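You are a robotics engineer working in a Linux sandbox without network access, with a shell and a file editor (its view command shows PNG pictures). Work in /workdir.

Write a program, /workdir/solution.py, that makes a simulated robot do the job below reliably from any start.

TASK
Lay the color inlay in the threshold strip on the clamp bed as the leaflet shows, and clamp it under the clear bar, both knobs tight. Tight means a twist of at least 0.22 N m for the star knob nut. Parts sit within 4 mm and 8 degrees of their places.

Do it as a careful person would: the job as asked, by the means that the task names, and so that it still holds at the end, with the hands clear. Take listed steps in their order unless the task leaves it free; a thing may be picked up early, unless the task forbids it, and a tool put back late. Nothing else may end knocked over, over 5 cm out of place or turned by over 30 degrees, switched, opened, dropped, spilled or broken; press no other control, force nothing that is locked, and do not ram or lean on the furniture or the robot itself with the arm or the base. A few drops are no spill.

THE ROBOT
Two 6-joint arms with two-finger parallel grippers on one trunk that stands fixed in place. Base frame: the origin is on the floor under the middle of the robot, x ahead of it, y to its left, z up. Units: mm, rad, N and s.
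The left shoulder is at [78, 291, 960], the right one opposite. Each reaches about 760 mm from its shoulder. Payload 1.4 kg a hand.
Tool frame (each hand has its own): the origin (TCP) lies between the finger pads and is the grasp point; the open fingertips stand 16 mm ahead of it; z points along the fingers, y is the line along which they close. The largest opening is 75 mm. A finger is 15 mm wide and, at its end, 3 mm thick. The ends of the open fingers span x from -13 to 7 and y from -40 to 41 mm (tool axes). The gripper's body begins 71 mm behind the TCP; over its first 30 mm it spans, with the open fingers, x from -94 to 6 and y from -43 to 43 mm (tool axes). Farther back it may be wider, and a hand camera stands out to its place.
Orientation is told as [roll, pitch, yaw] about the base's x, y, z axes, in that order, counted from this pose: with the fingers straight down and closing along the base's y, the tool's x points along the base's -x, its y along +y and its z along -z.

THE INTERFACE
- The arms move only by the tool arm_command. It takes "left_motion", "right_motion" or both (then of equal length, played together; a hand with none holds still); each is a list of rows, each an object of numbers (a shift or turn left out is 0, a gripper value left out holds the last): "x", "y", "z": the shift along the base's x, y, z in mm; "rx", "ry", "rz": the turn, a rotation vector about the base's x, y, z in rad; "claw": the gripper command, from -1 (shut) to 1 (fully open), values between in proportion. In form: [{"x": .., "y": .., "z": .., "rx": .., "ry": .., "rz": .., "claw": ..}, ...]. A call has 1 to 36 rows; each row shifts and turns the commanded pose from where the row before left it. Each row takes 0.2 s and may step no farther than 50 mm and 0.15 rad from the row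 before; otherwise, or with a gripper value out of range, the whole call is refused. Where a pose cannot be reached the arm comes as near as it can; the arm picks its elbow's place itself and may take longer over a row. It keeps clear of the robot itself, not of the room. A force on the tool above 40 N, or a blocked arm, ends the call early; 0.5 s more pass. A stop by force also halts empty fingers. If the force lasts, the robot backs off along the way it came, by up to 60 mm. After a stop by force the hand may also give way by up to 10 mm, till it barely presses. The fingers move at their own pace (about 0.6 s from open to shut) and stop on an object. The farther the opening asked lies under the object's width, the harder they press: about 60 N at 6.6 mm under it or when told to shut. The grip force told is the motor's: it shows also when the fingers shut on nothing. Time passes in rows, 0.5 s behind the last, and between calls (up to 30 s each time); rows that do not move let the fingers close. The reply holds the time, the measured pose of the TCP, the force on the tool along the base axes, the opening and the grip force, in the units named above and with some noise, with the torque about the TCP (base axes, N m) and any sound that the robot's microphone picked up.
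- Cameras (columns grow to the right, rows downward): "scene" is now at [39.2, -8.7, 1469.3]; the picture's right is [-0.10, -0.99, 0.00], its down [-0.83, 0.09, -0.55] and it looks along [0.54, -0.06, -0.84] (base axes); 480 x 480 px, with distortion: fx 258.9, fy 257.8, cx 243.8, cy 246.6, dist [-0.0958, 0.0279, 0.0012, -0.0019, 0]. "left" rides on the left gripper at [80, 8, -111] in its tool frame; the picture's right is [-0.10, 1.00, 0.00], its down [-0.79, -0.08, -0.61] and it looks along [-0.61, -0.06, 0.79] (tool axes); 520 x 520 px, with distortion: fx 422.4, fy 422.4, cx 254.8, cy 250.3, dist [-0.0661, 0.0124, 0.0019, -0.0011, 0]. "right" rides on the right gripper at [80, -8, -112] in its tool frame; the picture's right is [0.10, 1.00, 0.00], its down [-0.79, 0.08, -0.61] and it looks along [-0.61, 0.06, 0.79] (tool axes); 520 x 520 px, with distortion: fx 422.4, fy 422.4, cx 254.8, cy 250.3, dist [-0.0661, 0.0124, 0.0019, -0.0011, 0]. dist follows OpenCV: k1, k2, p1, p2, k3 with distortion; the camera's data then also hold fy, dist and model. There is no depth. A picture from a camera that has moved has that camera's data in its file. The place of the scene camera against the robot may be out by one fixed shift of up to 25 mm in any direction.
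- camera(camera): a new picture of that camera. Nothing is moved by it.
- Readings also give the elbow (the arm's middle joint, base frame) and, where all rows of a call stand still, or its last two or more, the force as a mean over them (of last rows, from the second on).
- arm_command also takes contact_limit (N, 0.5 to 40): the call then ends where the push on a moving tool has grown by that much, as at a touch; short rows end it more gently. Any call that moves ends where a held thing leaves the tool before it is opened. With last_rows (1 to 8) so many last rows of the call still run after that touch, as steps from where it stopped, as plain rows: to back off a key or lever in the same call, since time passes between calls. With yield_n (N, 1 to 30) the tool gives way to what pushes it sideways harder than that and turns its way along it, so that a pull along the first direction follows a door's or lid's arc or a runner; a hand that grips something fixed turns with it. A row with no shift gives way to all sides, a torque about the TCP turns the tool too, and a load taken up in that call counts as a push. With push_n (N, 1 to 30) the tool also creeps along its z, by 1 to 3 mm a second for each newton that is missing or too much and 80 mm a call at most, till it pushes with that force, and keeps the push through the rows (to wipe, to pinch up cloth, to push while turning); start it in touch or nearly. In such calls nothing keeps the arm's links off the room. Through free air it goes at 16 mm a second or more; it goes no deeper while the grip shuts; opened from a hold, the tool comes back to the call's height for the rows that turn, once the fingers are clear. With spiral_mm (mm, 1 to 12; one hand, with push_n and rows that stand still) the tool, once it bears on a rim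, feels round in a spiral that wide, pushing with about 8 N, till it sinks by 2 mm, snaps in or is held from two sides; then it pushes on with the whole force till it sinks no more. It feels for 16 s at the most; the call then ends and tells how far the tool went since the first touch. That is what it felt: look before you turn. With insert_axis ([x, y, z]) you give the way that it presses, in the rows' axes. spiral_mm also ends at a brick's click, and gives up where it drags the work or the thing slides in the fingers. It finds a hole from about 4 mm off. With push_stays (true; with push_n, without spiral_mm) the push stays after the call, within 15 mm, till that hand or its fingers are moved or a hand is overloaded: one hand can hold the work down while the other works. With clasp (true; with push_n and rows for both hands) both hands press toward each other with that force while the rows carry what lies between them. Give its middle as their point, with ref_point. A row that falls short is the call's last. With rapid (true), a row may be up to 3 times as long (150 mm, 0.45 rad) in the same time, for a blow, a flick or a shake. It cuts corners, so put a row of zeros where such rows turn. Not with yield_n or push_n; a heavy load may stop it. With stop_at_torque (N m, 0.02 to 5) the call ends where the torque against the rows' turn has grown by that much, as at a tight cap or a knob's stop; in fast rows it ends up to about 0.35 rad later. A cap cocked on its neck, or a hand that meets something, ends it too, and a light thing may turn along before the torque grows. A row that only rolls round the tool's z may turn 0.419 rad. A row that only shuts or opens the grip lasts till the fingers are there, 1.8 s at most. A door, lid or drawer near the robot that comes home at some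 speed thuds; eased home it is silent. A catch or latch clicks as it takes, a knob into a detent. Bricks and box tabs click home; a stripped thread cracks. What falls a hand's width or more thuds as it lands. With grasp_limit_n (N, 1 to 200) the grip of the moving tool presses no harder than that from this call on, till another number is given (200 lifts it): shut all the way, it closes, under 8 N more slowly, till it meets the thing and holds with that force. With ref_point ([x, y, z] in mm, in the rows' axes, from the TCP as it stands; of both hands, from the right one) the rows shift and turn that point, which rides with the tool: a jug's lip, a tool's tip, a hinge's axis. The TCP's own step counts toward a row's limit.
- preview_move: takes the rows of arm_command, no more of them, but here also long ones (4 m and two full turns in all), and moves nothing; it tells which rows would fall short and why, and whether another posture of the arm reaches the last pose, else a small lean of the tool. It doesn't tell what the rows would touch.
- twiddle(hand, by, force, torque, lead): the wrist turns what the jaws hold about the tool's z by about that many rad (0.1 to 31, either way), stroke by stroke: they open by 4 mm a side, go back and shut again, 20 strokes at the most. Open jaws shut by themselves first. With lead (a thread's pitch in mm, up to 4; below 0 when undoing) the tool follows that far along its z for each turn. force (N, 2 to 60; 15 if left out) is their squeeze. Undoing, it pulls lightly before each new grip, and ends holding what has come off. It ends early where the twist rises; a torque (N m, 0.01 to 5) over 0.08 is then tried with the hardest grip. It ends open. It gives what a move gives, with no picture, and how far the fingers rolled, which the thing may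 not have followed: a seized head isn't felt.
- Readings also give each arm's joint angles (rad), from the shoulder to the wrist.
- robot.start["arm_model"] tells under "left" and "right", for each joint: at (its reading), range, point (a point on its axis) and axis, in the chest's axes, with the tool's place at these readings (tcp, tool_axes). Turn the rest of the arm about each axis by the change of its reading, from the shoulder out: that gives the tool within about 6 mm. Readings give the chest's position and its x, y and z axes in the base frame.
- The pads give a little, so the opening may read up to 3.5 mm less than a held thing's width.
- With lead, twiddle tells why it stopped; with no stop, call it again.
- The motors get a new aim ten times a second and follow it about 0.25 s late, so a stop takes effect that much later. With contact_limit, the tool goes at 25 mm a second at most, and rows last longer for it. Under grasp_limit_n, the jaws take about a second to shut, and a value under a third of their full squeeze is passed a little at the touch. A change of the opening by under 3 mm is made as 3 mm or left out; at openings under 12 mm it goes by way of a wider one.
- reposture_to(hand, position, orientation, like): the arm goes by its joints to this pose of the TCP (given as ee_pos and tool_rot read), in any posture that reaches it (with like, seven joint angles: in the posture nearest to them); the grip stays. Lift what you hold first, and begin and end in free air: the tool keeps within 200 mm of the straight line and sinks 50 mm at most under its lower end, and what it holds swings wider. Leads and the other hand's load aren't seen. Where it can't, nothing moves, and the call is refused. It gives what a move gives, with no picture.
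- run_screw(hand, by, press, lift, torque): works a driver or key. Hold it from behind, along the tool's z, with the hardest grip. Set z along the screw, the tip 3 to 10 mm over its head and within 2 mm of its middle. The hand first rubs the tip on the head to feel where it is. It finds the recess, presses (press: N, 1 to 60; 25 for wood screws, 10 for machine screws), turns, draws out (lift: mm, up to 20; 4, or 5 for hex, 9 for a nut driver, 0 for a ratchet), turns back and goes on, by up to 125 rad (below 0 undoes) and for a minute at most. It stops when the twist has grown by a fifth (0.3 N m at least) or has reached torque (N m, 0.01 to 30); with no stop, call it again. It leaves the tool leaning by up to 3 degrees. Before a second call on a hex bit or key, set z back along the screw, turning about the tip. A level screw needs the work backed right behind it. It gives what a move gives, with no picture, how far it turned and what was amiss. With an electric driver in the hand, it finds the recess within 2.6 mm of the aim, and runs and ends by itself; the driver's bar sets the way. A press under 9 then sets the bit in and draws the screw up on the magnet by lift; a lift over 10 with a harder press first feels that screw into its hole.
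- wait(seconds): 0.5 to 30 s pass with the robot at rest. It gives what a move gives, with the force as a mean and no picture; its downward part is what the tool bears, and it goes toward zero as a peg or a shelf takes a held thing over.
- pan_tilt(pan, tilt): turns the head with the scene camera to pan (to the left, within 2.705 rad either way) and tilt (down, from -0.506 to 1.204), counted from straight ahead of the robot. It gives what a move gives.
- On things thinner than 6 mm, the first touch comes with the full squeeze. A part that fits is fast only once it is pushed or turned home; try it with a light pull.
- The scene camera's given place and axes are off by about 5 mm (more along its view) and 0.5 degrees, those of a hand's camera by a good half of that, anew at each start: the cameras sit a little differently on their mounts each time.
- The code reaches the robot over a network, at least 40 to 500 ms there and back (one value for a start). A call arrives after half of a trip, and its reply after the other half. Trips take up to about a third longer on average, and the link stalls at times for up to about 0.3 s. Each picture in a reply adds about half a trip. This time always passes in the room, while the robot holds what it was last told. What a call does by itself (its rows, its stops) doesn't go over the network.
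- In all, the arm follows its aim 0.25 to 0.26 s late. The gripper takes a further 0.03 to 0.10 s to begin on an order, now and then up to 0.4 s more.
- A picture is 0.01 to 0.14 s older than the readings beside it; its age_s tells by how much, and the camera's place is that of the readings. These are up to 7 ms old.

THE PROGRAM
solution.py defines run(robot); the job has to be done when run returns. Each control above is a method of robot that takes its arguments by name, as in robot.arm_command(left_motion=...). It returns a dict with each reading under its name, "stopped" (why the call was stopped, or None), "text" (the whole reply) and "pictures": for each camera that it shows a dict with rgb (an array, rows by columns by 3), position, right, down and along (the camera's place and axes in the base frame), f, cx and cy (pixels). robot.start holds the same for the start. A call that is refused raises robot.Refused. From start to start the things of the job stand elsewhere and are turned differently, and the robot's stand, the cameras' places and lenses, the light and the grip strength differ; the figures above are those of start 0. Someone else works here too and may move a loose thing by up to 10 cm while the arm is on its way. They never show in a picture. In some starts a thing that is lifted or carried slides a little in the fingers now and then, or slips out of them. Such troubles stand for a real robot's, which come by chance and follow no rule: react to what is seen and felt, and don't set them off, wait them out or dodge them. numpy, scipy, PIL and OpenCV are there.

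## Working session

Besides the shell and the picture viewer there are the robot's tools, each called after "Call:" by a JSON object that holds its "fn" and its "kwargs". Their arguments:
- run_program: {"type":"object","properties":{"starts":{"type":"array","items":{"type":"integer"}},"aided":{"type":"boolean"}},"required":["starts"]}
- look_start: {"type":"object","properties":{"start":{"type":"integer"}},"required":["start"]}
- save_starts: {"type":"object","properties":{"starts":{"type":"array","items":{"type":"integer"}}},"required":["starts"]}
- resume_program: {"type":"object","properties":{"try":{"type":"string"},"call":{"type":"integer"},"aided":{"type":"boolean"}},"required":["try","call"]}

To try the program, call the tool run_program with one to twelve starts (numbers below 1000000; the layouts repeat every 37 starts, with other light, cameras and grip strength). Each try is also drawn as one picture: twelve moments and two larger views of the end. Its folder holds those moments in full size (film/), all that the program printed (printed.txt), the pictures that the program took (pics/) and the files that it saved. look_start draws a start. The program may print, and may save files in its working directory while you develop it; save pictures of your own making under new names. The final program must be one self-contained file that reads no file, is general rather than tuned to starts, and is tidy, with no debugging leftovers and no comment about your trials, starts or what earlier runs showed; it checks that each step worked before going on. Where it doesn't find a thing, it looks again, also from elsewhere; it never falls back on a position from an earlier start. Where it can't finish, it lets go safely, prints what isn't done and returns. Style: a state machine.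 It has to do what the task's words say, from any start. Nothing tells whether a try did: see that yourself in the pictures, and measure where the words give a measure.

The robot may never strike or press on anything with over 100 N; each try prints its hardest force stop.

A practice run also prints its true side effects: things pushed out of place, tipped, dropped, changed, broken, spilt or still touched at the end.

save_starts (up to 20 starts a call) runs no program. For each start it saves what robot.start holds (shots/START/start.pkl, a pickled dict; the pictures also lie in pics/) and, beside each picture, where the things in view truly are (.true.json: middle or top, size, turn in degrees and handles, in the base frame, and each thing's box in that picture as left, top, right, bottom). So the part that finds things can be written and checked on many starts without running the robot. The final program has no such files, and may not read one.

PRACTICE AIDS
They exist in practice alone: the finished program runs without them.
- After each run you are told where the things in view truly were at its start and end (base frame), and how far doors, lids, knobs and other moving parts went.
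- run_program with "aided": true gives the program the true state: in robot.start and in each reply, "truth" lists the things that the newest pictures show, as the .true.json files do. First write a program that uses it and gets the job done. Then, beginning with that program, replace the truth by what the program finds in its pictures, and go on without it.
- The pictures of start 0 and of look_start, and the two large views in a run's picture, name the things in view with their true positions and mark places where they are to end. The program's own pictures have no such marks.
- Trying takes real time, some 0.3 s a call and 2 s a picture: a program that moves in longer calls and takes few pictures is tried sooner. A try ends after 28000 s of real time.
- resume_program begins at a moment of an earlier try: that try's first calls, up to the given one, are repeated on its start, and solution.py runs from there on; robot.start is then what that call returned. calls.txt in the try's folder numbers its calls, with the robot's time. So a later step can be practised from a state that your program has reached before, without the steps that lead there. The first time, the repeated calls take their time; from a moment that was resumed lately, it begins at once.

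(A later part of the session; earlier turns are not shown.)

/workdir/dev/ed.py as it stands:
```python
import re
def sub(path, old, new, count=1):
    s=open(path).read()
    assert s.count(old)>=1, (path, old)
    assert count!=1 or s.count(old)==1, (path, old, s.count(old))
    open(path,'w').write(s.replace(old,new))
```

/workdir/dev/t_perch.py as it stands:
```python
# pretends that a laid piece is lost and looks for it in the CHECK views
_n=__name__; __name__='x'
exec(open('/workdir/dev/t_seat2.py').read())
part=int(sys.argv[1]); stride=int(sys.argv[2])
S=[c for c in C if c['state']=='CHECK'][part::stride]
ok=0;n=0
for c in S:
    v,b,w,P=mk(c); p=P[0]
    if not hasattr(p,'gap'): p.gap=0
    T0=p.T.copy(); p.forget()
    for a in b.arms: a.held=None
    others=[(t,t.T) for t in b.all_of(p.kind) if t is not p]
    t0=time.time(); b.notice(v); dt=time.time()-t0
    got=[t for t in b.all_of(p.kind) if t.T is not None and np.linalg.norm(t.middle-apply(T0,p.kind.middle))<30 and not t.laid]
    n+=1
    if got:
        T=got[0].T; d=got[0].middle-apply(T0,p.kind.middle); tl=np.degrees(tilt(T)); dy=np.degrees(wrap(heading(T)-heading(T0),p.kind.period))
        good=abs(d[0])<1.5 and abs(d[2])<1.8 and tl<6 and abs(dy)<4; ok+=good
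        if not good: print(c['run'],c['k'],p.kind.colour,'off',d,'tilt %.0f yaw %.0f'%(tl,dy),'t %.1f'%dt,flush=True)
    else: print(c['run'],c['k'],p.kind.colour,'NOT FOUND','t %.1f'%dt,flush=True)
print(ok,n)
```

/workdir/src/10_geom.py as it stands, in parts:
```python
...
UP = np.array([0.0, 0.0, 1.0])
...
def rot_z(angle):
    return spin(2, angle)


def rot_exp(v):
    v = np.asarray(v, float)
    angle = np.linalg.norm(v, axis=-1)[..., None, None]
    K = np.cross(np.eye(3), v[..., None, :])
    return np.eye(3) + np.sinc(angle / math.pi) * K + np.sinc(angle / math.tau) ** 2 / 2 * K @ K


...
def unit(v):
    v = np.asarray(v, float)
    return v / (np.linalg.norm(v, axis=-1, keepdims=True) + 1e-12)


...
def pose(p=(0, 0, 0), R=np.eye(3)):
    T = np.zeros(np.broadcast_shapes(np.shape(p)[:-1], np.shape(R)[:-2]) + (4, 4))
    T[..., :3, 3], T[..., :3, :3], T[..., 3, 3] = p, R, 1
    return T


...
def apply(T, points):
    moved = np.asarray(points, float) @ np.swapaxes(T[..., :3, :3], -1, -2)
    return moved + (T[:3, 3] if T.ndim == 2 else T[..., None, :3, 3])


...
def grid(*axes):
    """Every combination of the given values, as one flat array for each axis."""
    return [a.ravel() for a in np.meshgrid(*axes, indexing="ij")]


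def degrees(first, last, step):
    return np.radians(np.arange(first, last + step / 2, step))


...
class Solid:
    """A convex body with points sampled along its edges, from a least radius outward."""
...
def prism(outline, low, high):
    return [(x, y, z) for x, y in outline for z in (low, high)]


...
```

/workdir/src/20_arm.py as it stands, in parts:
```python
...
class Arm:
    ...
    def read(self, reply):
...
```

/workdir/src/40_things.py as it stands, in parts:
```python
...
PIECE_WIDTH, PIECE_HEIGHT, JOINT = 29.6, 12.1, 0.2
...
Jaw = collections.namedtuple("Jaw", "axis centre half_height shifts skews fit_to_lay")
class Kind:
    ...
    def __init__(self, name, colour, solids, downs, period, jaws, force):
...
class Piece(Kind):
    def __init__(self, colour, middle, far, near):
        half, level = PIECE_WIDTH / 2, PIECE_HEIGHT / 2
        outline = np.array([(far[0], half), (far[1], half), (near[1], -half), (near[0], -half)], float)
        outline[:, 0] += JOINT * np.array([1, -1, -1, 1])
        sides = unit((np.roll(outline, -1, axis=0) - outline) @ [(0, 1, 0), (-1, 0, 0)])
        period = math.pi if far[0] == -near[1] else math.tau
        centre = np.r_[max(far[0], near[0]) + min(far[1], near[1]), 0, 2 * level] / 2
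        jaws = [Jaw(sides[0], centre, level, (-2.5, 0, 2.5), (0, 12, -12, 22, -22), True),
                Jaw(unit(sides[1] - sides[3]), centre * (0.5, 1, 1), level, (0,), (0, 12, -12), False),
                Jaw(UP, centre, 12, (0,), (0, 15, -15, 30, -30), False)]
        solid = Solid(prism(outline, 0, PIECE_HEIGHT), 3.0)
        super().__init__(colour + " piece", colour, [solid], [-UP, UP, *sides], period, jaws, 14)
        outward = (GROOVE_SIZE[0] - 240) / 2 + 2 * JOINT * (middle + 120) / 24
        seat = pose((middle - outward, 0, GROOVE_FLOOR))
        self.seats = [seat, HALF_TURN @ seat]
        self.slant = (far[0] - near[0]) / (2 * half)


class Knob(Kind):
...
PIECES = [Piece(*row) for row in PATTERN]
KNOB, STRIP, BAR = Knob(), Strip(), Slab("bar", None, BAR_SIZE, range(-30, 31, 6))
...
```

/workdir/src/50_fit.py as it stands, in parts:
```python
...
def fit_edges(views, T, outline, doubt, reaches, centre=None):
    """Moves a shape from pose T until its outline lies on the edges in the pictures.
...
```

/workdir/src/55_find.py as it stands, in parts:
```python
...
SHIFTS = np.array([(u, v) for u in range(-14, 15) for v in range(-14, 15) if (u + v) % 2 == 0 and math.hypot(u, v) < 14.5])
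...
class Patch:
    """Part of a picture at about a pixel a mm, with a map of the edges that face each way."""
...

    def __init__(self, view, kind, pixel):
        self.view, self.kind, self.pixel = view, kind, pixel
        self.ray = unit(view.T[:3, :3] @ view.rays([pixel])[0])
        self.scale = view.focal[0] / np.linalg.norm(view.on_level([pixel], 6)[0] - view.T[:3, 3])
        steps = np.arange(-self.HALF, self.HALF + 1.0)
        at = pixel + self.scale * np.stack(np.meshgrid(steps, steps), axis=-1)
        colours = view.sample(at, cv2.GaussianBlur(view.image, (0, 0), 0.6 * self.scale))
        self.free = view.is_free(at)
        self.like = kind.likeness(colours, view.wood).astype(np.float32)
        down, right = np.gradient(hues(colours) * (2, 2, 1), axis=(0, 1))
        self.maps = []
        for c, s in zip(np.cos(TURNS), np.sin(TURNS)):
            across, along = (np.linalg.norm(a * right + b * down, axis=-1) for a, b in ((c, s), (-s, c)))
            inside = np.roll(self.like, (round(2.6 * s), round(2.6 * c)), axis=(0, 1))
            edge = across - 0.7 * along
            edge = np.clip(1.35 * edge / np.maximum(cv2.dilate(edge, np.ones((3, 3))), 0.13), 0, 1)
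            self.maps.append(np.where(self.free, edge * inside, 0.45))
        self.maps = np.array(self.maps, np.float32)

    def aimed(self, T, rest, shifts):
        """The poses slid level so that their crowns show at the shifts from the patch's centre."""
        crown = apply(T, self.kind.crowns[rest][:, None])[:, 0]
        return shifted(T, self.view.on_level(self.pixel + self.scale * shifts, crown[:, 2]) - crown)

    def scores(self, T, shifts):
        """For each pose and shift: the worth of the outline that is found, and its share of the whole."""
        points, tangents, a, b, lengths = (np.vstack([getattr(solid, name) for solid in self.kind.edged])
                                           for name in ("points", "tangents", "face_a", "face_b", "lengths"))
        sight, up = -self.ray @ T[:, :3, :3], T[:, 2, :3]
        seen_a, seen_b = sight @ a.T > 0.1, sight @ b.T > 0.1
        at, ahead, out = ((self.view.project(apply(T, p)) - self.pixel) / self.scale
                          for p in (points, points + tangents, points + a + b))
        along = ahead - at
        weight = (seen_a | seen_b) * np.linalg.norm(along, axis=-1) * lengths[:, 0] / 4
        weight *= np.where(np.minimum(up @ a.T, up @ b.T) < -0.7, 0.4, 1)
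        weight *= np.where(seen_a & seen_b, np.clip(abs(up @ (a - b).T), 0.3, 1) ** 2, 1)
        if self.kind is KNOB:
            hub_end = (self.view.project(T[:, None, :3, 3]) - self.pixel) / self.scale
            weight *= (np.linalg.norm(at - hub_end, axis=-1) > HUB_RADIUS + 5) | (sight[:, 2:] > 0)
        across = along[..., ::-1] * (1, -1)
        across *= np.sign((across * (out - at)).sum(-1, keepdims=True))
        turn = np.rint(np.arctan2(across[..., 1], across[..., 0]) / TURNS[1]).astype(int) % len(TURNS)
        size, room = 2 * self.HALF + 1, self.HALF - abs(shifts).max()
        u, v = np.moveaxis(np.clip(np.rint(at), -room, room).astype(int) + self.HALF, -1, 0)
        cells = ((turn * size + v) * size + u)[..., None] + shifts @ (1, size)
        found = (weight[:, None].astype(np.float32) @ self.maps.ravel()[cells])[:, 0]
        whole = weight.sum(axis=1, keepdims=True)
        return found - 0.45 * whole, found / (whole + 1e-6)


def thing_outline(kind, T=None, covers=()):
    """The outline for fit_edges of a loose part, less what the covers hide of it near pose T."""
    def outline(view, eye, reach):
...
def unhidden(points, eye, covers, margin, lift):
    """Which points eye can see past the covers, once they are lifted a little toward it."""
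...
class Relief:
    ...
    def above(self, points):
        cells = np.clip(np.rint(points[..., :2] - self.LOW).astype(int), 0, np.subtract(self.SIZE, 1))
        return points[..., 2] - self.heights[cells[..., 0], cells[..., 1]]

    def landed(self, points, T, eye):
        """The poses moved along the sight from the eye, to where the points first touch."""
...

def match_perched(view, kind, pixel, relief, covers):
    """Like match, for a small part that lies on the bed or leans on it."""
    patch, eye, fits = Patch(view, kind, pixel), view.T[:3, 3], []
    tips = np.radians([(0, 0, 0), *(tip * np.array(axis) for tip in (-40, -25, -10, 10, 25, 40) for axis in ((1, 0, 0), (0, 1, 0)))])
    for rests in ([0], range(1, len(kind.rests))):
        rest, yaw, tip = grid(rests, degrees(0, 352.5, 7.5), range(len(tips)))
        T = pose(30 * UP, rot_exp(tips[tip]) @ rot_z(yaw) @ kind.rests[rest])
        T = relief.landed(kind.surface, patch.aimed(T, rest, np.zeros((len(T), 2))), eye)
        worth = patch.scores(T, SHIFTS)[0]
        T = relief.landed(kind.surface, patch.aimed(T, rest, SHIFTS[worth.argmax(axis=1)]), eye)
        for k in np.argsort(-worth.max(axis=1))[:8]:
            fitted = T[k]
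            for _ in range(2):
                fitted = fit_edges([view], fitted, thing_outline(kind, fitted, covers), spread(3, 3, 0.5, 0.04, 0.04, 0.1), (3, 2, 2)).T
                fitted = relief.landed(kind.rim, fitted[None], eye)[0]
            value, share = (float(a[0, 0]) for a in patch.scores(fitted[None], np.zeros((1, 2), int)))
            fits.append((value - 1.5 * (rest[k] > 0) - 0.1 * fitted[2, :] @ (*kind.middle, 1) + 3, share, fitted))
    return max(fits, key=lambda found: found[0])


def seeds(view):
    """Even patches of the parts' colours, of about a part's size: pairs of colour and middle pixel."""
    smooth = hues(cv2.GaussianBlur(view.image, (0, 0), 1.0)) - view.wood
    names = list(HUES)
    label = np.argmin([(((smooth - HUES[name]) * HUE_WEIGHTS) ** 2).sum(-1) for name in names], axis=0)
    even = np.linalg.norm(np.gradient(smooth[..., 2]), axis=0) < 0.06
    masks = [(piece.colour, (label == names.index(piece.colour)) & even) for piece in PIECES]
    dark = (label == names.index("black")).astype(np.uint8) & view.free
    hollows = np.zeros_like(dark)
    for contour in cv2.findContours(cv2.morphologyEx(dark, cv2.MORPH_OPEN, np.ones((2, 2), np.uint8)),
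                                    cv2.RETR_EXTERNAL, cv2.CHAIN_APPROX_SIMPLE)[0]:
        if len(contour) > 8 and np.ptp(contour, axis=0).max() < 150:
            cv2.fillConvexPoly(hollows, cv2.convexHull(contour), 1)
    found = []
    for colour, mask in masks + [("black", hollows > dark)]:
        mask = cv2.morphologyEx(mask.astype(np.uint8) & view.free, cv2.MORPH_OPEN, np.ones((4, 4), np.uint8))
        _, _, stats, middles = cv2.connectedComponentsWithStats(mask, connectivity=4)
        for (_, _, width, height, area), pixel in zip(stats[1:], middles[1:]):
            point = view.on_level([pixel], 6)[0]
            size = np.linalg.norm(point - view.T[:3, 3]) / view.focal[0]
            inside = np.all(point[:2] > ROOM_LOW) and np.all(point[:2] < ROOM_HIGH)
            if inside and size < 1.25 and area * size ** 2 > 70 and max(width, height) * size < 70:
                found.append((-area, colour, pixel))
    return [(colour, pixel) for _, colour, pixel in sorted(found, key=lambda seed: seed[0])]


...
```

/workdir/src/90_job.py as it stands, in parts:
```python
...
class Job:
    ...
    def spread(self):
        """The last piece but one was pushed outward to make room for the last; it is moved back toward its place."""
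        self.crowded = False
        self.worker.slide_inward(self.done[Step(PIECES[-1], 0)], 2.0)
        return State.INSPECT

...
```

```bash
cd /workdir && cat > /tmp/e1.py <<'EOF'
exec(open('dev/ed.py').read())
p='src/55_find.py'
sub(p,'''    def __init__(self, view, kind, pixel):
        self.view, self.kind, self.pixel = view, kind, pixel
''','''    def __init__(self, view, kind, pixel, covers=()):
        self.view, self.kind, self.pixel, self.covers = view, kind, pixel, covers
''')
sub(p,'''        if self.kind is KNOB:
            hub_end''','''        if self.covers:
            weight *= unhidden(apply(T, points).reshape(-1, 3), self.view.T[:3, 3], self.covers, 0.0, 3.0).reshape(weight.shape)
        if self.kind is KNOB:
            hub_end''')
sub(p,'np.ones((3, 3)))\n\n    def above','np.ones((5, 5)))\n\n    def above')
s=open(p).read()
a=s.index('def match_perched'); b=s.index('def seeds')
s=s[:a]+'''def match_perched(view, kind, pixel, relief, covers):
    """Like match, for a small part that lies on the bed or leans on it."""
    patch, eye, fits = Patch(view, kind, pixel, covers), view.T[:3, 3], []
    tips = np.radians([(0, 0, 0), *(tip * np.array(axis) for tip in (-40, -25, -10, 10, 25, 40) for axis in ((1, 0, 0), (0, 1, 0)))])
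    for rests in ([0], range(1, len(kind.rests))):
        rest, yaw, tip = grid(rests, degrees(0, 352.5, 7.5), range(len(tips)))
        T = pose(30 * UP, rot_exp(tips[tip]) @ rot_z(yaw) @ kind.rests[rest])
        T = relief.landed(kind.surface, patch.aimed(T, rest, np.zeros((len(T), 2))), eye)
        worth = patch.scores(T, SHIFTS)[0]
        T = relief.landed(kind.surface, patch.aimed(T, rest, SHIFTS[worth.argmax(axis=1)]), eye)
        for k in np.argsort(2 * np.linalg.norm(tips[tip], axis=1) - worth.max(axis=1))[:8]:
            sight = unit(T[k, :3, 3] - eye)
            doubt = spread(2, 2, 2, 0.06, 0.06, 0.1) + np.pad(9 * np.outer(sight, sight), (0, 3))
            fitted = fit_edges([view], T[k], thing_outline(kind, T[k], covers), doubt, (4, 3, 2, 2)).T
            value, share = (float(a[0, 0]) for a in patch.scores(fitted[None], np.zeros((1, 2), int)))
            afloat = abs(relief.above(apply(fitted, kind.rim)).min())
            fits.append((value - 1.5 * (rest[k] > 0) - max(afloat - 1.5, 0), share, fitted))
        if max(share for _, share, _ in fits) > 0.85:
            break
    return max(fits, key=lambda found: found[0])


'''+s[b:]
open(p,'w').write(s)
p='src/40_things.py'
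sub(p,'''        jaws = [Jaw(sides[0], centre, level, (-2.5, 0, 2.5), (0, 12, -12, 22, -22), True),
                Jaw(unit(sides[1] - sides[3]), centre * (0.5, 1, 1), level, (0,), (0, 12, -12), False),
                Jaw(UP, centre, 12, (0,), (0, 15, -15, 30, -30), False)]
        solid = Solid(prism(outline, 0, PIECE_HEIGHT), 3.0)
        super().__init__(colour + " piece", colour, [solid], [-UP, UP, *sides], period, jaws, 14)
''','''        jaws = [Jaw(sides[0], centre, level, (-2.5, 0, 2.5), (0, 12, -12, 22, -22), True),
                Jaw(UP, centre, 12, (0,), (0, 15, -15, 30, -30), False)]
        # Slanted sides would squeeze out of a grip, unless one pad lies flat and the other on the corner opposite.
        for k in (1,) if period == math.pi else (1, 3):
            depths = (outline[k] - outline) @ sides[k, :2]
            across = np.r_[outline[depths.argmax()], 0] + depths.max() / 2 * sides[k]
            jaws.append(Jaw(sides[k], 0.8 * across * (period > math.pi) + level * UP, level, (0,), (0, 12, -12), False))
        same_turned_over = far[0] == -far[1] and near[0] == -near[1]
        solid = Solid(prism(outline, 0, PIECE_HEIGHT), 3.0)
        super().__init__(colour + " piece", colour, [solid], [-UP, *[UP] * (not same_turned_over), *sides], period, jaws, 14)
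''')
EOF
python3 /tmp/e1.py; python3 -c "
exec(open('dev/lib.py').read())
for p in PIECES: print(p.name,len(p.rests),[(j.axis.round(2).tolist(),j.centre.round(1).tolist()) for j in p.jaws[2:]])"
sed -i 's/abs(d\[2\])<1.8/abs(d[2])<2/' dev/t_perch.py
(timeout 280 python3 dev/t_perch.py 0 8 > /tmp/a0.txt 2>&1 &  timeout 280 python3 dev/t_perch.py 3 8 > /tmp/a1.txt 2>&1; wait); cat /tmp/a0.txt /tmp/a1.txt
```

```text
black piece 6 [([0.93, -0.38, 0.0], [-1.7, 7.7, 6.0]), ([-1.0, 0.0, 0.0], [0.0, 11.8, 6.0])]
pink piece 6 [([0.93, -0.38, 0.0], [0.0, 0.0, 6.0])]
green piece 5 [([0.93, 0.38, 0.0], [-2.0, -6.9, 6.0]), ([-0.93, 0.38, 0.0], [2.0, -6.9, 6.0])]
brown piece 5 [([0.93, -0.38, 0.0], [-2.0, 6.9, 6.0]), ([-0.93, -0.38, 0.0], [2.0, 6.9, 6.0])]
blue piece 6 [([0.93, -0.38, 0.0], [0.0, 0.0, 6.0])]
037_start0 34 black off [0.6 0.  2.5] tilt 9 yaw 0 t 6.7
037_start0 103 blue off [-0.7 -0.9  2.3] tilt 9 yaw 0 t 1.2
037_start10 64 green off [ 4.2 -3.4  2.6] tilt 10 yaw 3 t 0.8
037_start14 62 green NOT FOUND t 7.1
037_start16 28 black off [0.4 0.1 2.4] tilt 9 yaw 0 t 7.7
037_start16 92 blue off [-0.6 -0.7  4.4] tilt 10 yaw 0 t 1.1
037_start2 65 green NOT FOUND t 4.7
037_start4 40 black off [ 0.5 -1.4  5.2] tilt 25 yaw -1 t 33.1
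037_start4 89 blue off [0.2 0.8 5.2] tilt 25 yaw 1 t 0.7
037_start6 97 brown off [1.  1.3 0.8] tilt 10 yaw 0 t 3.3
037_start7 67 green off [0.5 1.8 5.9] tilt 10 yaw -0 t 0.7
037_start8 79 pink NOT FOUND t 12.2
4 16
037_start10 43 black off [0.4 0.2 3.8] tilt 9 yaw 0 t 9.0
037_start10 108 brown off [ 0.3 -0.6  4.7] tilt 9 yaw -0 t 5.4
037_start12 64 green off [-1.7  0.3  3.7] tilt 10 yaw 0 t 1.6
037_start13 43 pink NOT FOUND t 0.1
037_start13 90 blue off [0.5 3.6 2.8] tilt 10 yaw 0 t 1.1
037_start14 77 brown NOT FOUND t 6.8
037_start16 51 pink off [0.4 0.5 1. ] tilt 10 yaw 2 t 1.0
037_start2 33 black off [-0.5  0.7  2.1] tilt 10 yaw 0 t 6.5
037_start2 94 brown off [-0.7  1.3  2.6] tilt 11 yaw -0 t 5.9
037_start4 57 green NOT FOUND t 4.7
037_start7 38 black off [ 0.  -0.3  2.2] tilt 10 yaw 1 t 9.0
037_start7 96 blue off [ 0.9 -1.   1.1] tilt 10 yaw 0 t 0.6
037_start8 95 brown NOT FOUND t 11.3
3 16
```

```bash
cd /workdir && wc -l src/*.py && cat src/00_head.py src/10_geom.py src/20_arm.py
```

```text
    15 src/00_head.py
   179 src/10_geom.py
   330 src/20_arm.py
   123 src/30_view.py
   161 src/40_things.py
   126 src/50_fit.py
   326 src/55_find.py
   378 src/60_bench.py
   217 src/70_plan.py
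   403 src/80_work.py
   182 src/82_clasp.py
   104 src/85_screw.py
   191 src/90_job.py
  2735 total
"""Lays the colour inlay in the threshold strip and clamps it under the clear bar."""

import collections
import contextlib
import enum
import functools
import itertools
import math

import cv2
import numpy as np
from scipy.optimize import least_squares
from scipy.spatial import ConvexHull
from scipy.spatial.transform import Rotation

# ----------------------------------------------------------------- geometry

UP = np.array([0.0, 0.0, 1.0])
FINGERS_DOWN = np.diag([-1.0, 1.0, -1.0])


def spin(axis, angle):
    """The rotation about axis 0, 1 or 2; an array of angles gives an array of rotations."""
    R = np.zeros(np.shape(angle) + (3, 3))
    i, j = (axis + 1) % 3, (axis + 2) % 3
    R[..., axis, axis] = 1
    R[..., i, i] = R[..., j, j] = np.cos(angle)
    R[..., j, i] = np.sin(angle)
    R[..., i, j] = -R[..., j, i]
    return R


def rot_x(angle):
    return spin(0, angle)


def rot_y(angle):
    return spin(1, angle)


def rot_z(angle):
    return spin(2, angle)


def rot_exp(v):
    v = np.asarray(v, float)
    angle = np.linalg.norm(v, axis=-1)[..., None, None]
    K = np.cross(np.eye(3), v[..., None, :])
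    return np.eye(3) + np.sinc(angle / math.pi) * K + np.sinc(angle / math.tau) ** 2 / 2 * K @ K


def rot_log(R):
    return Rotation.from_matrix(R.reshape(-1, 3, 3)).as_rotvec().reshape(R.shape[:-1])


def unit(v):
    v = np.asarray(v, float)
    return v / (np.linalg.norm(v, axis=-1, keepdims=True) + 1e-12)


def wrap(a, period=math.tau):
    return (a + period / 2) % period - period / 2


def pose(p=(0, 0, 0), R=np.eye(3)):
    T = np.zeros(np.broadcast_shapes(np.shape(p)[:-1], np.shape(R)[:-2]) + (4, 4))
    T[..., :3, 3], T[..., :3, :3], T[..., 3, 3] = p, R, 1
    return T


def inverse(T):
    R = np.swapaxes(T[..., :3, :3], -1, -2)
    return pose(-(R @ T[..., :3, 3:])[..., 0], R)


def apply(T, points):
    moved = np.asarray(points, float) @ np.swapaxes(T[..., :3, :3], -1, -2)
    return moved + (T[:3, 3] if T.ndim == 2 else T[..., None, :3, 3])


def shifted(T, d):
    return pose(T[..., :3, 3] + d, T[..., :3, :3])


def nudged(T, x):
    """T shifted by x[:3] and turned by x[3:] about its own origin, in the parent's axes."""
    return pose(T[..., :3, 3] + x[..., :3], rot_exp(x[..., 3:]) @ T[..., :3, :3])


def offset(T, origin):
    """The x for which nudged(origin, x) is T."""
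    turn = rot_log(T[..., :3, :3] @ np.swapaxes(origin[..., :3, :3], -1, -2))
    return np.concatenate([T[..., :3, 3] - origin[..., :3, 3], turn], axis=-1)


def distance(A, B):
    x = offset(A, B)
    return np.linalg.norm(x[:3]), np.linalg.norm(x[3:])


def heading(T):
    return math.atan2(T[1, 0], T[0, 0])


def tilt(T):
    return math.acos(np.clip(T[2, 2], -1, 1))


def attitude(yaw, lean=0.0, roll=0.0):
    """Hand turned by yaw, leaning about its closing axis, which roll takes out of level."""
    return rot_z(yaw) @ rot_x(roll) @ rot_y(lean) @ FINGERS_DOWN


def grid(*axes):
    """Every combination of the given values, as one flat array for each axis."""
    return [a.ravel() for a in np.meshgrid(*axes, indexing="ij")]


def degrees(first, last, step):
    return np.radians(np.arange(first, last + step / 2, step))


def in_batches(function, poses, size):
    """One number for each pose, worked out for so many poses at a time."""
    flat = poses.reshape(-1, 4, 4)
    return np.concatenate([function(some) for some in np.array_split(flat, 1 + len(flat) // size)]).reshape(poses.shape[:-2])


def lowest(R, points):
    """The height of the lowest of the points, turned by each of many rotations."""
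    return functools.reduce(np.minimum, (R[..., 2, :] @ point for point in points[ConvexHull(points).vertices]))


def logistic(x):
    return 1 / (1 + np.exp(-np.clip(x, -30, 30)))


class Solid:
    """A convex body with points sampled along its edges, from a least radius outward."""

    def __init__(self, corners, spacing=2.0, fillet=0.0, beyond=0.0):
        hull = ConvexHull(corners)
        self.corners = hull.points[hull.vertices]
        self.fillet = fillet
        planes = []
        for e in hull.equations:
            if not any(e[:3] @ p[:3] > 0.99999 for p in planes):
                planes.append(e)
        self.planes = np.array(planes)
        on = abs(self.corners @ self.planes[:, :3].T + self.planes[:, 3]) < 0.02
        rows = []
        for i, j in itertools.combinations(range(len(self.corners)), 2):
            faces = np.nonzero(on[i] & on[j])[0]
            if len(faces) == 2:
                a, d = self.corners[i], self.corners[j] - self.corners[i]
                count = max(1, int(np.linalg.norm(d) / spacing))
                normals = self.planes[faces, :3].ravel()
                rows += [np.r_[a + d * k / (count + 1), unit(d), normals, np.linalg.norm(d) / count]
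                         for k in range(1, count + 1)]
        rows = np.array([row for row in rows if math.hypot(*row[:2]) >= beyond])
        self.points, self.tangents, self.face_a, self.face_b, self.lengths = np.split(rows, [3, 6, 9, 12], axis=1)

    def hollowed(self):
        """Turns the edges into those of a recess of this shape, open at the top."""
        level = abs(self.tangents[:, 2]) < 0.5
        self.points, self.tangents, self.lengths = self.points[level], self.tangents[level], self.lengths[level]
        self.face_a = -(self.face_a + self.face_b)[level] * (1, 1, 0)
        self.face_b = 0 * self.face_a + UP
        return self

    def hides(self, eye, points, margin=0.0):
        """Whether the sight lines from eye to the points pass through the body (its own frame)."""
        grown = self.planes[:, 3] - self.fillet - margin
        start = self.planes[:, :3] @ eye + grown
        rate = (points - eye) @ self.planes[:, :3].T
        t = -start / np.where(abs(rate) < 1e-9, 1e-9, rate)
        enter = np.where(rate < 0, t, 0).max(axis=1)
        leave = np.where(rate >= 0, t, 1).min(axis=1)
        return enter < leave


def prism(outline, low, high):
    return [(x, y, z) for x, y in outline for z in (low, high)]


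def box(length, width, low, high):
    return prism([(i * length / 2, j * width / 2) for i in (-1, 1) for j in (-1, 1)], low, high)


def lathe(profile, centre=(0, 0), sides=16):
    turns = np.arange(sides) * 2 * math.pi / sides
    return [(centre[0] + r * math.cos(a), centre[1] + r * math.sin(a), z) for r, z in profile for a in turns]




# ----------------------------------------------------------------- the arms

UPPER_ARM, FOREARM, FOREARM_BEND = 264.0, math.hypot(245, 60), math.atan2(60, 245)
SHOULDER_LINK, WRIST_LINK = 20.0, 74.0
TCP_FROM_WRIST = np.array([43.8, 0.0, 166.3])
JOINT_LOW = np.array([-2.583, -1.536, 0.035, -1.536, 0.035, -2.059])
JOINT_HIGH = np.array([3.019, 2.059, 2.7, 1.536, 3.107, 2.059])
FRICTION = np.array([2.8, 7.0, 3.5, 4.5, 4.5, 4.0]) / 1000
MOST_SAG = np.array([20.0, 50.0, 50.0, 80.0, 80.0, 80.0]) / 1000
STIFFNESS = np.array([80.0, 80.0, 80.0, 10.0, 10.0, 10.0]) * 1000
FULL_OPENING = 75.0
UNMODELLED = np.diag(np.array([0.4, 0.4, 0.4, 0.001, 0.001, 0.001]) ** 2)


class Setback(Exception):
    """A step did not work out; the state machine decides how to go on."""


def shoulder(side):
    return np.array([60.0, -300.0 * side, 960.0])


def forward(side, q):
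    """Tool poses in the base frame for joint angles q (the six that move)."""
    swing, lift, elbow, wrist, sideways, roll = np.moveaxis(q, -1, 0)
    tip, fore = lift + elbow + wrist - math.pi, lift + elbow - FOREARM_BEND
    out = SHOULDER_LINK + UPPER_ARM * np.sin(lift) + FOREARM * np.sin(fore) - WRIST_LINK * np.sin(tip)
    up = UPPER_ARM * np.cos(lift) + FOREARM * np.cos(fore) - WRIST_LINK * np.cos(tip)
    R = rot_z(side * swing) @ rot_y(tip) @ rot_x(side * (math.pi / 2 - sideways)) @ rot_z(-side * roll)
    R = R @ FINGERS_DOWN
    p = np.stack([out * np.cos(swing), side * out * np.sin(swing), up], axis=-1)
    return pose(p + shoulder(side) + R @ TCP_FROM_WRIST, R)


def backward(side, T):
    """Joint angles for tool poses, and how far the elbow is from stretched out, in mm."""
    w = T[..., :3, 3] - T[..., :3, :3] @ TCP_FROM_WRIST - shoulder(side)
    swing = np.arctan2(w[..., 1], w[..., 0])
    R = rot_z(-swing) @ T[..., :3, :3]
    tip, sideways = np.arctan2(-R[..., 0, 2], -R[..., 2, 2]), np.arcsin(np.clip(R[..., 1, 2], -1, 1))
    R = rot_x(-sideways) @ rot_y(-tip) @ R @ FINGERS_DOWN
    out = np.hypot(w[..., 0], w[..., 1]) - SHOULDER_LINK + WRIST_LINK * np.sin(tip)
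    up = w[..., 2] + WRIST_LINK * np.cos(tip)
    span = np.hypot(out, up)
    bend = np.arccos(np.clip((span ** 2 - UPPER_ARM ** 2 - FOREARM ** 2) / (2 * UPPER_ARM * FOREARM), -1, 1))
    lift = np.arctan2(out, up) - np.arctan2(FOREARM * np.sin(bend), UPPER_ARM + FOREARM * np.cos(bend))
    elbow = bend + FOREARM_BEND
    roll = -side * np.arctan2(R[..., 1, 0], R[..., 0, 0])
    q = [side * swing, lift, elbow, tip + math.pi - lift - elbow, math.pi / 2 - side * sideways, roll]
    return np.stack(q, axis=-1), UPPER_ARM + FOREARM - span


def gravity_torques(side, q):
    """Rough torques of the arm's own weight on its joints, in N m."""
    swing, lift, elbow, wrist, sideways, roll = np.moveaxis(q, -1, 0)
    tip = lift + elbow + wrist - math.pi
    upper, fore = UPPER_ARM * np.sin(lift), FOREARM * np.sin(lift + elbow - FOREARM_BEND)
    bent = rot_y(tip) @ rot_x(side * (math.pi / 2 - sideways))
    R = bent @ rot_z(-side * roll) @ FINGERS_DOWN
    hand = R @ np.array([20.0, 0.0, 60.0])
    moment = np.cross(hand, -0.9 * UP)
    at_wrist = 0.9 * hand[..., 0] - 1.15 * WRIST_LINK * np.sin(tip)
    at_elbow = at_wrist + 2.0 * fore
    torques = [0 * swing, at_elbow + 3.3 * upper, at_elbow, at_wrist,
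               -side * (moment * bent[..., 0]).sum(-1), side * (moment * R[..., 2]).sum(-1)]
    return np.stack(torques, axis=-1) / 102


class Calibration:
    """Where a hand truly is on the bench, given its joint readings; learnt from pictures.

    The unknowns are the joints' zero errors, their sag under load and their play, small
    displacements of the arm's foot and of the hand on the wrist, and a smooth drift of the hand's
    place with the posture, which is largest where the elbow is nearly straight.
    """

    ZERO, SAG, PLAY, FOOT, FLANGE, DRIFT = (slice(6 * k, 6 * k + 6 if k < 5 else None) for k in range(6))
    SPREAD = np.r_[[0.03] * 6, 1e-6, 0.003, 0.003, 0.015, 0.02, 0.02, 0.002, [0.0007] * 5,
                   [18.0] * 3, [0.012] * 3, [1.0] * 3, [0.004] * 3,
                   np.outer([1.5] * 6 + [0], [1, 1, 1]).ravel() + np.r_[[0] * 18, 6, 1, 2]]

    def __init__(self, side, base):
        self.side, self.base = side, base
        self.x = np.zeros(len(self.SPREAD))
        self.covariance = np.diag(self.SPREAD ** 2)
        self.sightings = []
        self.slack = np.zeros(6)
        self.last_miss = np.eye(4)

    def moved(self, change):
        """Follows each joint through its play, from -1 to 1."""
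        self.slack = np.clip(self.slack + change / 0.004, -1, 1)

    def modelled(self, q, slack, x):
        straight = np.logaddexp(0, (0.98 - q[..., 2:3]) / 0.04) * 0.1
        shapes = np.concatenate([q - (0.2, 0.8, 1.0, 1.1, 1.57, 0.0), straight], axis=-1) * (1, 1, 1, 1, 1, 0.3, 1)
        drift = (shapes[..., None] * x[..., self.DRIFT].reshape(*x.shape[:-1], 7, 3)).sum(axis=-2)
        true = q + x[..., self.ZERO] + x[..., self.SAG] * gravity_torques(self.side, q) + x[..., self.PLAY] * slack
        T = shifted(forward(self.side, true), (rot_z(self.side * q[..., 0]) @ drift[..., None])[..., 0])
        foot = pose(shoulder(self.side))
        return self.base @ nudged(foot, x[..., self.FOOT]) @ inverse(foot) @ T @ nudged(np.eye(4), x[..., self.FLANGE])

    def slopes(self, q, slack):
        steps = self.SPREAD * 1e-3
        T = self.modelled(q[:, None], slack[:, None], self.x + np.diag(steps))
        return np.swapaxes(offset(T, self.modelled(q, slack, self.x)[:, None]), 1, 2) / steps

    def tool(self, q):
        return self.modelled(q, self.slack, self.x) @ self.last_miss

    def joints(self, T, margin=0.08):
        """The readings at which the tool is truly at T, and whether the arm gets there with a margin to its stops."""
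        told = inverse(self.base) @ T
        for _ in range(4):
            q, spare = backward(self.side, told)
            told = forward(self.side, q) @ inverse(self.tool(q)) @ T
        q, spare = backward(self.side, told)
        inside = np.all((q > JOINT_LOW + margin) & (q < JOINT_HIGH - margin), axis=-1)
        return q, inside & (spare > 0.5 + 40 * margin)

    def noise(self, J):
        loose = J[..., self.ZERO] * (0.0015, 0.0005, 0.0005, 0.0015, 0.0012, 0.0012)
        return loose @ np.swapaxes(loose, -1, -2) + UNMODELLED

    def doubt(self, q):
        J = self.slopes(q[None], self.slack[None])[0]
        return J @ self.covariance @ J.T + self.noise(J)

    def learn(self, q, T, information):
        """Takes in that the tool was seen at T."""
        noise = self.noise(self.slopes(q[None], self.slack[None])[0])
        weight = np.linalg.inv(np.eye(6) + information @ noise) @ information
        self.sightings.append((q, self.slack, T, (weight + weight.T) / 2))
        Q, slack, seen, W = (np.array(column) for column in zip(*self.sightings[-120:]))
        prior = np.diag(self.SPREAD ** -2.0)
        for _ in range(3):
            J, e = self.slopes(Q, slack), offset(self.modelled(Q, slack, self.x), seen)
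            trust = 1 / (1 + np.einsum("ni,nij,nj->n", e, W, e) / 40)
            JW = np.swapaxes(J, 1, 2) @ W * trust[:, None, None]
            self.covariance = np.linalg.inv(prior + (JW @ J).sum(axis=0))
            self.x = self.x - self.covariance @ (prior @ self.x + np.einsum("naj,nj->a", JW, e))
        self.last_miss = inverse(self.modelled(q, self.slack, self.x)) @ T


def between(a, b, shares):
    return np.add(a, np.outer(shares, np.subtract(b, a)))


def eased(count):
    """Shares of a way for count rows, with a gentle start and end."""
    speed = np.minimum(1, np.minimum(np.arange(1, count + 1), np.arange(count, 0, -1)) / 3)
    return np.cumsum(speed) / speed.sum()


class Lag:
    """By how much each joint stays behind its aim, learnt from the moves through free air.

    There is a sag that changes slowly with posture and load, and a drag against the way that the
    joint last went, which grows up to the joint's friction.
    """

    def __init__(self):
        self.sag, self.friction, self.drag = np.zeros(6), FRICTION, np.zeros(6)
        self.covariance = np.array([np.diag([0.003, friction / 2]) ** 2 for friction in FRICTION])

    def follow(self, change):
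        self.drag = np.clip(self.drag + change, -self.friction, self.friction)
        self.covariance[:, 0, 0] += 2e-5 * abs(change).max()

    def load_changed(self):
        self.covariance[:, 0, 0] += 0.015 ** 2

    def unload(self):
        self.sag = np.zeros(6)
        self.load_changed()

    def learn(self, lag):
        share = self.drag / self.friction
        slope = np.c_[np.ones(6), share]
        spread = (self.covariance * slope[:, None]).sum(axis=2)
        gain = spread / ((spread * slope).sum(axis=1, keepdims=True) + 0.002 ** 2)
        self.covariance -= gain[:, :, None] * spread[:, None]
        self.covariance += np.diag([0.0008, 0.0002]) ** 2
        sag, friction = gain.T * (lag - self.sag - self.drag)
        self.sag = np.clip(self.sag + sag, -MOST_SAG, MOST_SAG)
        self.friction = np.clip(self.friction + friction, FRICTION / 3, FRICTION * 3)
        self.drag = share * self.friction


class Stopped(Setback):
    """The robot ended a move early."""


def play(parts, rest=1, opening=None, **options):
    """Sends one arm, or both together, through their aims, which are joint angles."""
    motions = {arm.name + "_motion": arm.rows(aims, rest) for arm, aims in parts.items()}
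    for rows in motions.values():
        if opening is not None:
            rows[0]["claw"] = float(np.clip(2 * opening / FULL_OPENING - 1, -1, 1))
    for first in range(0, len(rows), 36):
        some = {name: rows[first:first + 36] for name, rows in motions.items()}
        reply = next(iter(parts)).robot.arm_command(**some, **options)
        for arm in parts:
            arm.read(reply)
        if reply["stopped"] or "hand out of reach" in reply["text"]:
            for arm in parts:
                arm.aim, arm.lag.drag = arm.q, np.zeros(6)
                arm.lag.load_changed()
            raise Stopped(f"a move was {reply['stopped'] or 'cut short'}")


class Arm:
    """Moves one arm through true poses on the bench, making up for the lag of its joints."""

    def __init__(self, robot, name):
        self.robot, self.name = robot, name
        self.side = 1 if name == "right" else -1
        self.model, self.lag = Calibration(self.side, np.eye(4)), Lag()
        self.q = np.delete(robot.start[name + "_joint angles"], 2)
        self.read(robot.start)
        self.aim = self.q
        self.told_mount = inverse(forward(self.side, self.q)) @ View(robot.start["pictures"][name]).told
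        self.mount = self.told_mount
        self.held = self.in_hand = None

    def read(self, reply):
        R = Rotation.from_euler("xyz", reply[self.name + "_tool_rot"]).as_matrix()
        q = backward(self.side, pose(reply[self.name + "_ee_pos"], R @ FINGERS_DOWN))[0]
        self.model.moved(q - self.q)
        self.q = q
        self.opening = float(reply[self.name + "_grip_width"])
        self.moment = np.array(reply[self.name + "_moment"], float)
        trace(self, reply)  #dbg

    @property
    def tool(self):
        return self.model.tool(self.q)

    def joints(self, poses):
        """Joint angles for true poses; where the arm falls just short of one, the hand leans out a little."""
        places, q, reached = poses[..., :3, 3], 0.0, np.zeros(poses.shape[:-2], bool)
        axes = unit(np.cross(places - apply(self.model.base, shoulder(self.side)), UP))
        for lean in degrees(0, 6, 0.5):
            leaning, reachable = self.model.joints(pose(places, rot_exp(lean * axes) @ poses[..., :3, :3]), 0.0)
            q, reached = np.where(reached[..., None], q, leaning), reached | reachable
            if reached.all():
                return q
        raise Setback(f"the {self.name} arm does not reach there")

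    def rows(self, aims, rest):
        """The rows of a call that goes through the aims, which are joint angles, and then stands still."""
        aims = np.array([self.aim, *aims, *[aims[-1] if len(aims) else self.aim] * rest])
        for change in np.diff(aims, axis=0):
            self.lag.follow(change)
        self.aim, poses = aims[-1], forward(self.side, aims)
        return [dict(zip(("x", "y", "z", "rx", "ry", "rz"), map(float, step))) for step in offset(poses[1:], poses[:-1])]

    def play(self, aims, rest=1, opening=None, **options):
        play({self: aims}, rest, opening, **options)

    def sampled(self, way, step):
        """As few points on way(shares), a curve of joint angles, as the step in mm allows."""
        for count in itertools.count(2):
            aims = way(np.r_[0, eased(count)])
            x = offset(forward(self.side, aims[1:]), forward(self.side, aims[:-1]))
            if np.linalg.norm(x[:, :3], axis=1).max() < step and np.linalg.norm(x[:, 3:], axis=1).max() < min(0.12, step / 80):
                return aims[1:]

    def sweep(self, way, step=42.0, opening=None):
        self.play(self.sampled(way, step), 2, opening)
        self.lag.learn(self.aim - self.q)

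    def slopes(self, q):
        """How the fingertips shift and turn with each joint."""
        tips = forward(self.side, q + 1e-5 * np.eye(7, 6)) @ pose(FINGER_LENGTH * UP)
        return offset(tips[:6], tips[6]) / 1e-5

    def way_to(self, T, step, force=(0, 0, 0)):
        """Aims that take up the joints' friction and then lead to the true pose T, to push there with a force."""
        end = self.joints(T)
        drag = self.lag.friction * np.clip((end - self.q) / 0.002, -1, 1)
        start = self.aim - self.lag.drag + drag
        end = end + self.lag.sag + drag + self.slopes(end)[:, :3] @ force / STIFFNESS
        return [start, *self.sampled(lambda shares: between(start, end, shares), step)]

    def move(self, T, step=6.0, opening=None):
        """A short, fine move through free air."""
        self.play(self.way_to(T, step), 1, opening)
        self.lag.learn(self.aim - self.q)
        log("     move", show(offset(self.tool, T)), "sag", self.lag.sag * 1000, self.lag.friction * 1000)  #dbg

    def settle(self, T, within=0.7, axes=(1, 1, 0.5), tries=4):
        for _ in range(tries):
            self.move(T)
            error = offset(self.tool, T)
            if np.linalg.norm(error[:3] * axes) < within and np.linalg.norm(error[3:]) < 0.012:
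                return
        if np.linalg.norm(error[:3]) > 6:
            self.lag.unload()
            raise Setback(f"something is in the way of the {self.name} hand")

    def press(self, T, force=(0, 0, 0), step=3.0):
        """Heads for T, where the hand is to meet something and push on it; returns how far it ends from T."""
        self.play(self.way_to(T, step, force), 2)
        log("     press", show(offset(self.tool, T)))  #dbg
        return offset(self.tool, T)

    def way_along(self, poses, forces):
        """Aims that lead the tool through true poses, a row for each, pushing with one force or one for each."""
        joints = self.joints(poses)
        drags = self.lag.friction * np.clip(np.gradient(joints, axis=0) / 0.002, -1, 1)
        forces = np.broadcast_to(forces, (len(joints), 3))
        return joints + self.lag.sag + drags + [self.slopes(q)[:, :3] @ f / STIFFNESS for q, f in zip(joints, forces)]

    def follow(self, poses, forces=(0, 0, 0), rest=1, **options):
        self.play(self.way_along(poses, forces), rest, **options)

    def relax(self, opening=None, down=0.0):
        """Takes all strain but a downward force out of the joints, so that the hand stays put when it then lets go."""
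        aim = self.q + self.lag.sag - down * self.slopes(self.q)[:, 2] / STIFFNESS
        self.play(between(self.aim, aim, (0.5, 1)))
        self.lag.drag = np.zeros(6)
        if opening is not None:
            self.play([], opening=opening, grasp_limit_n=200)

    def set_opening(self, opening, force=200):
        self.play([], opening=opening, grasp_limit_n=force)
        self.play([], rest=2)
```

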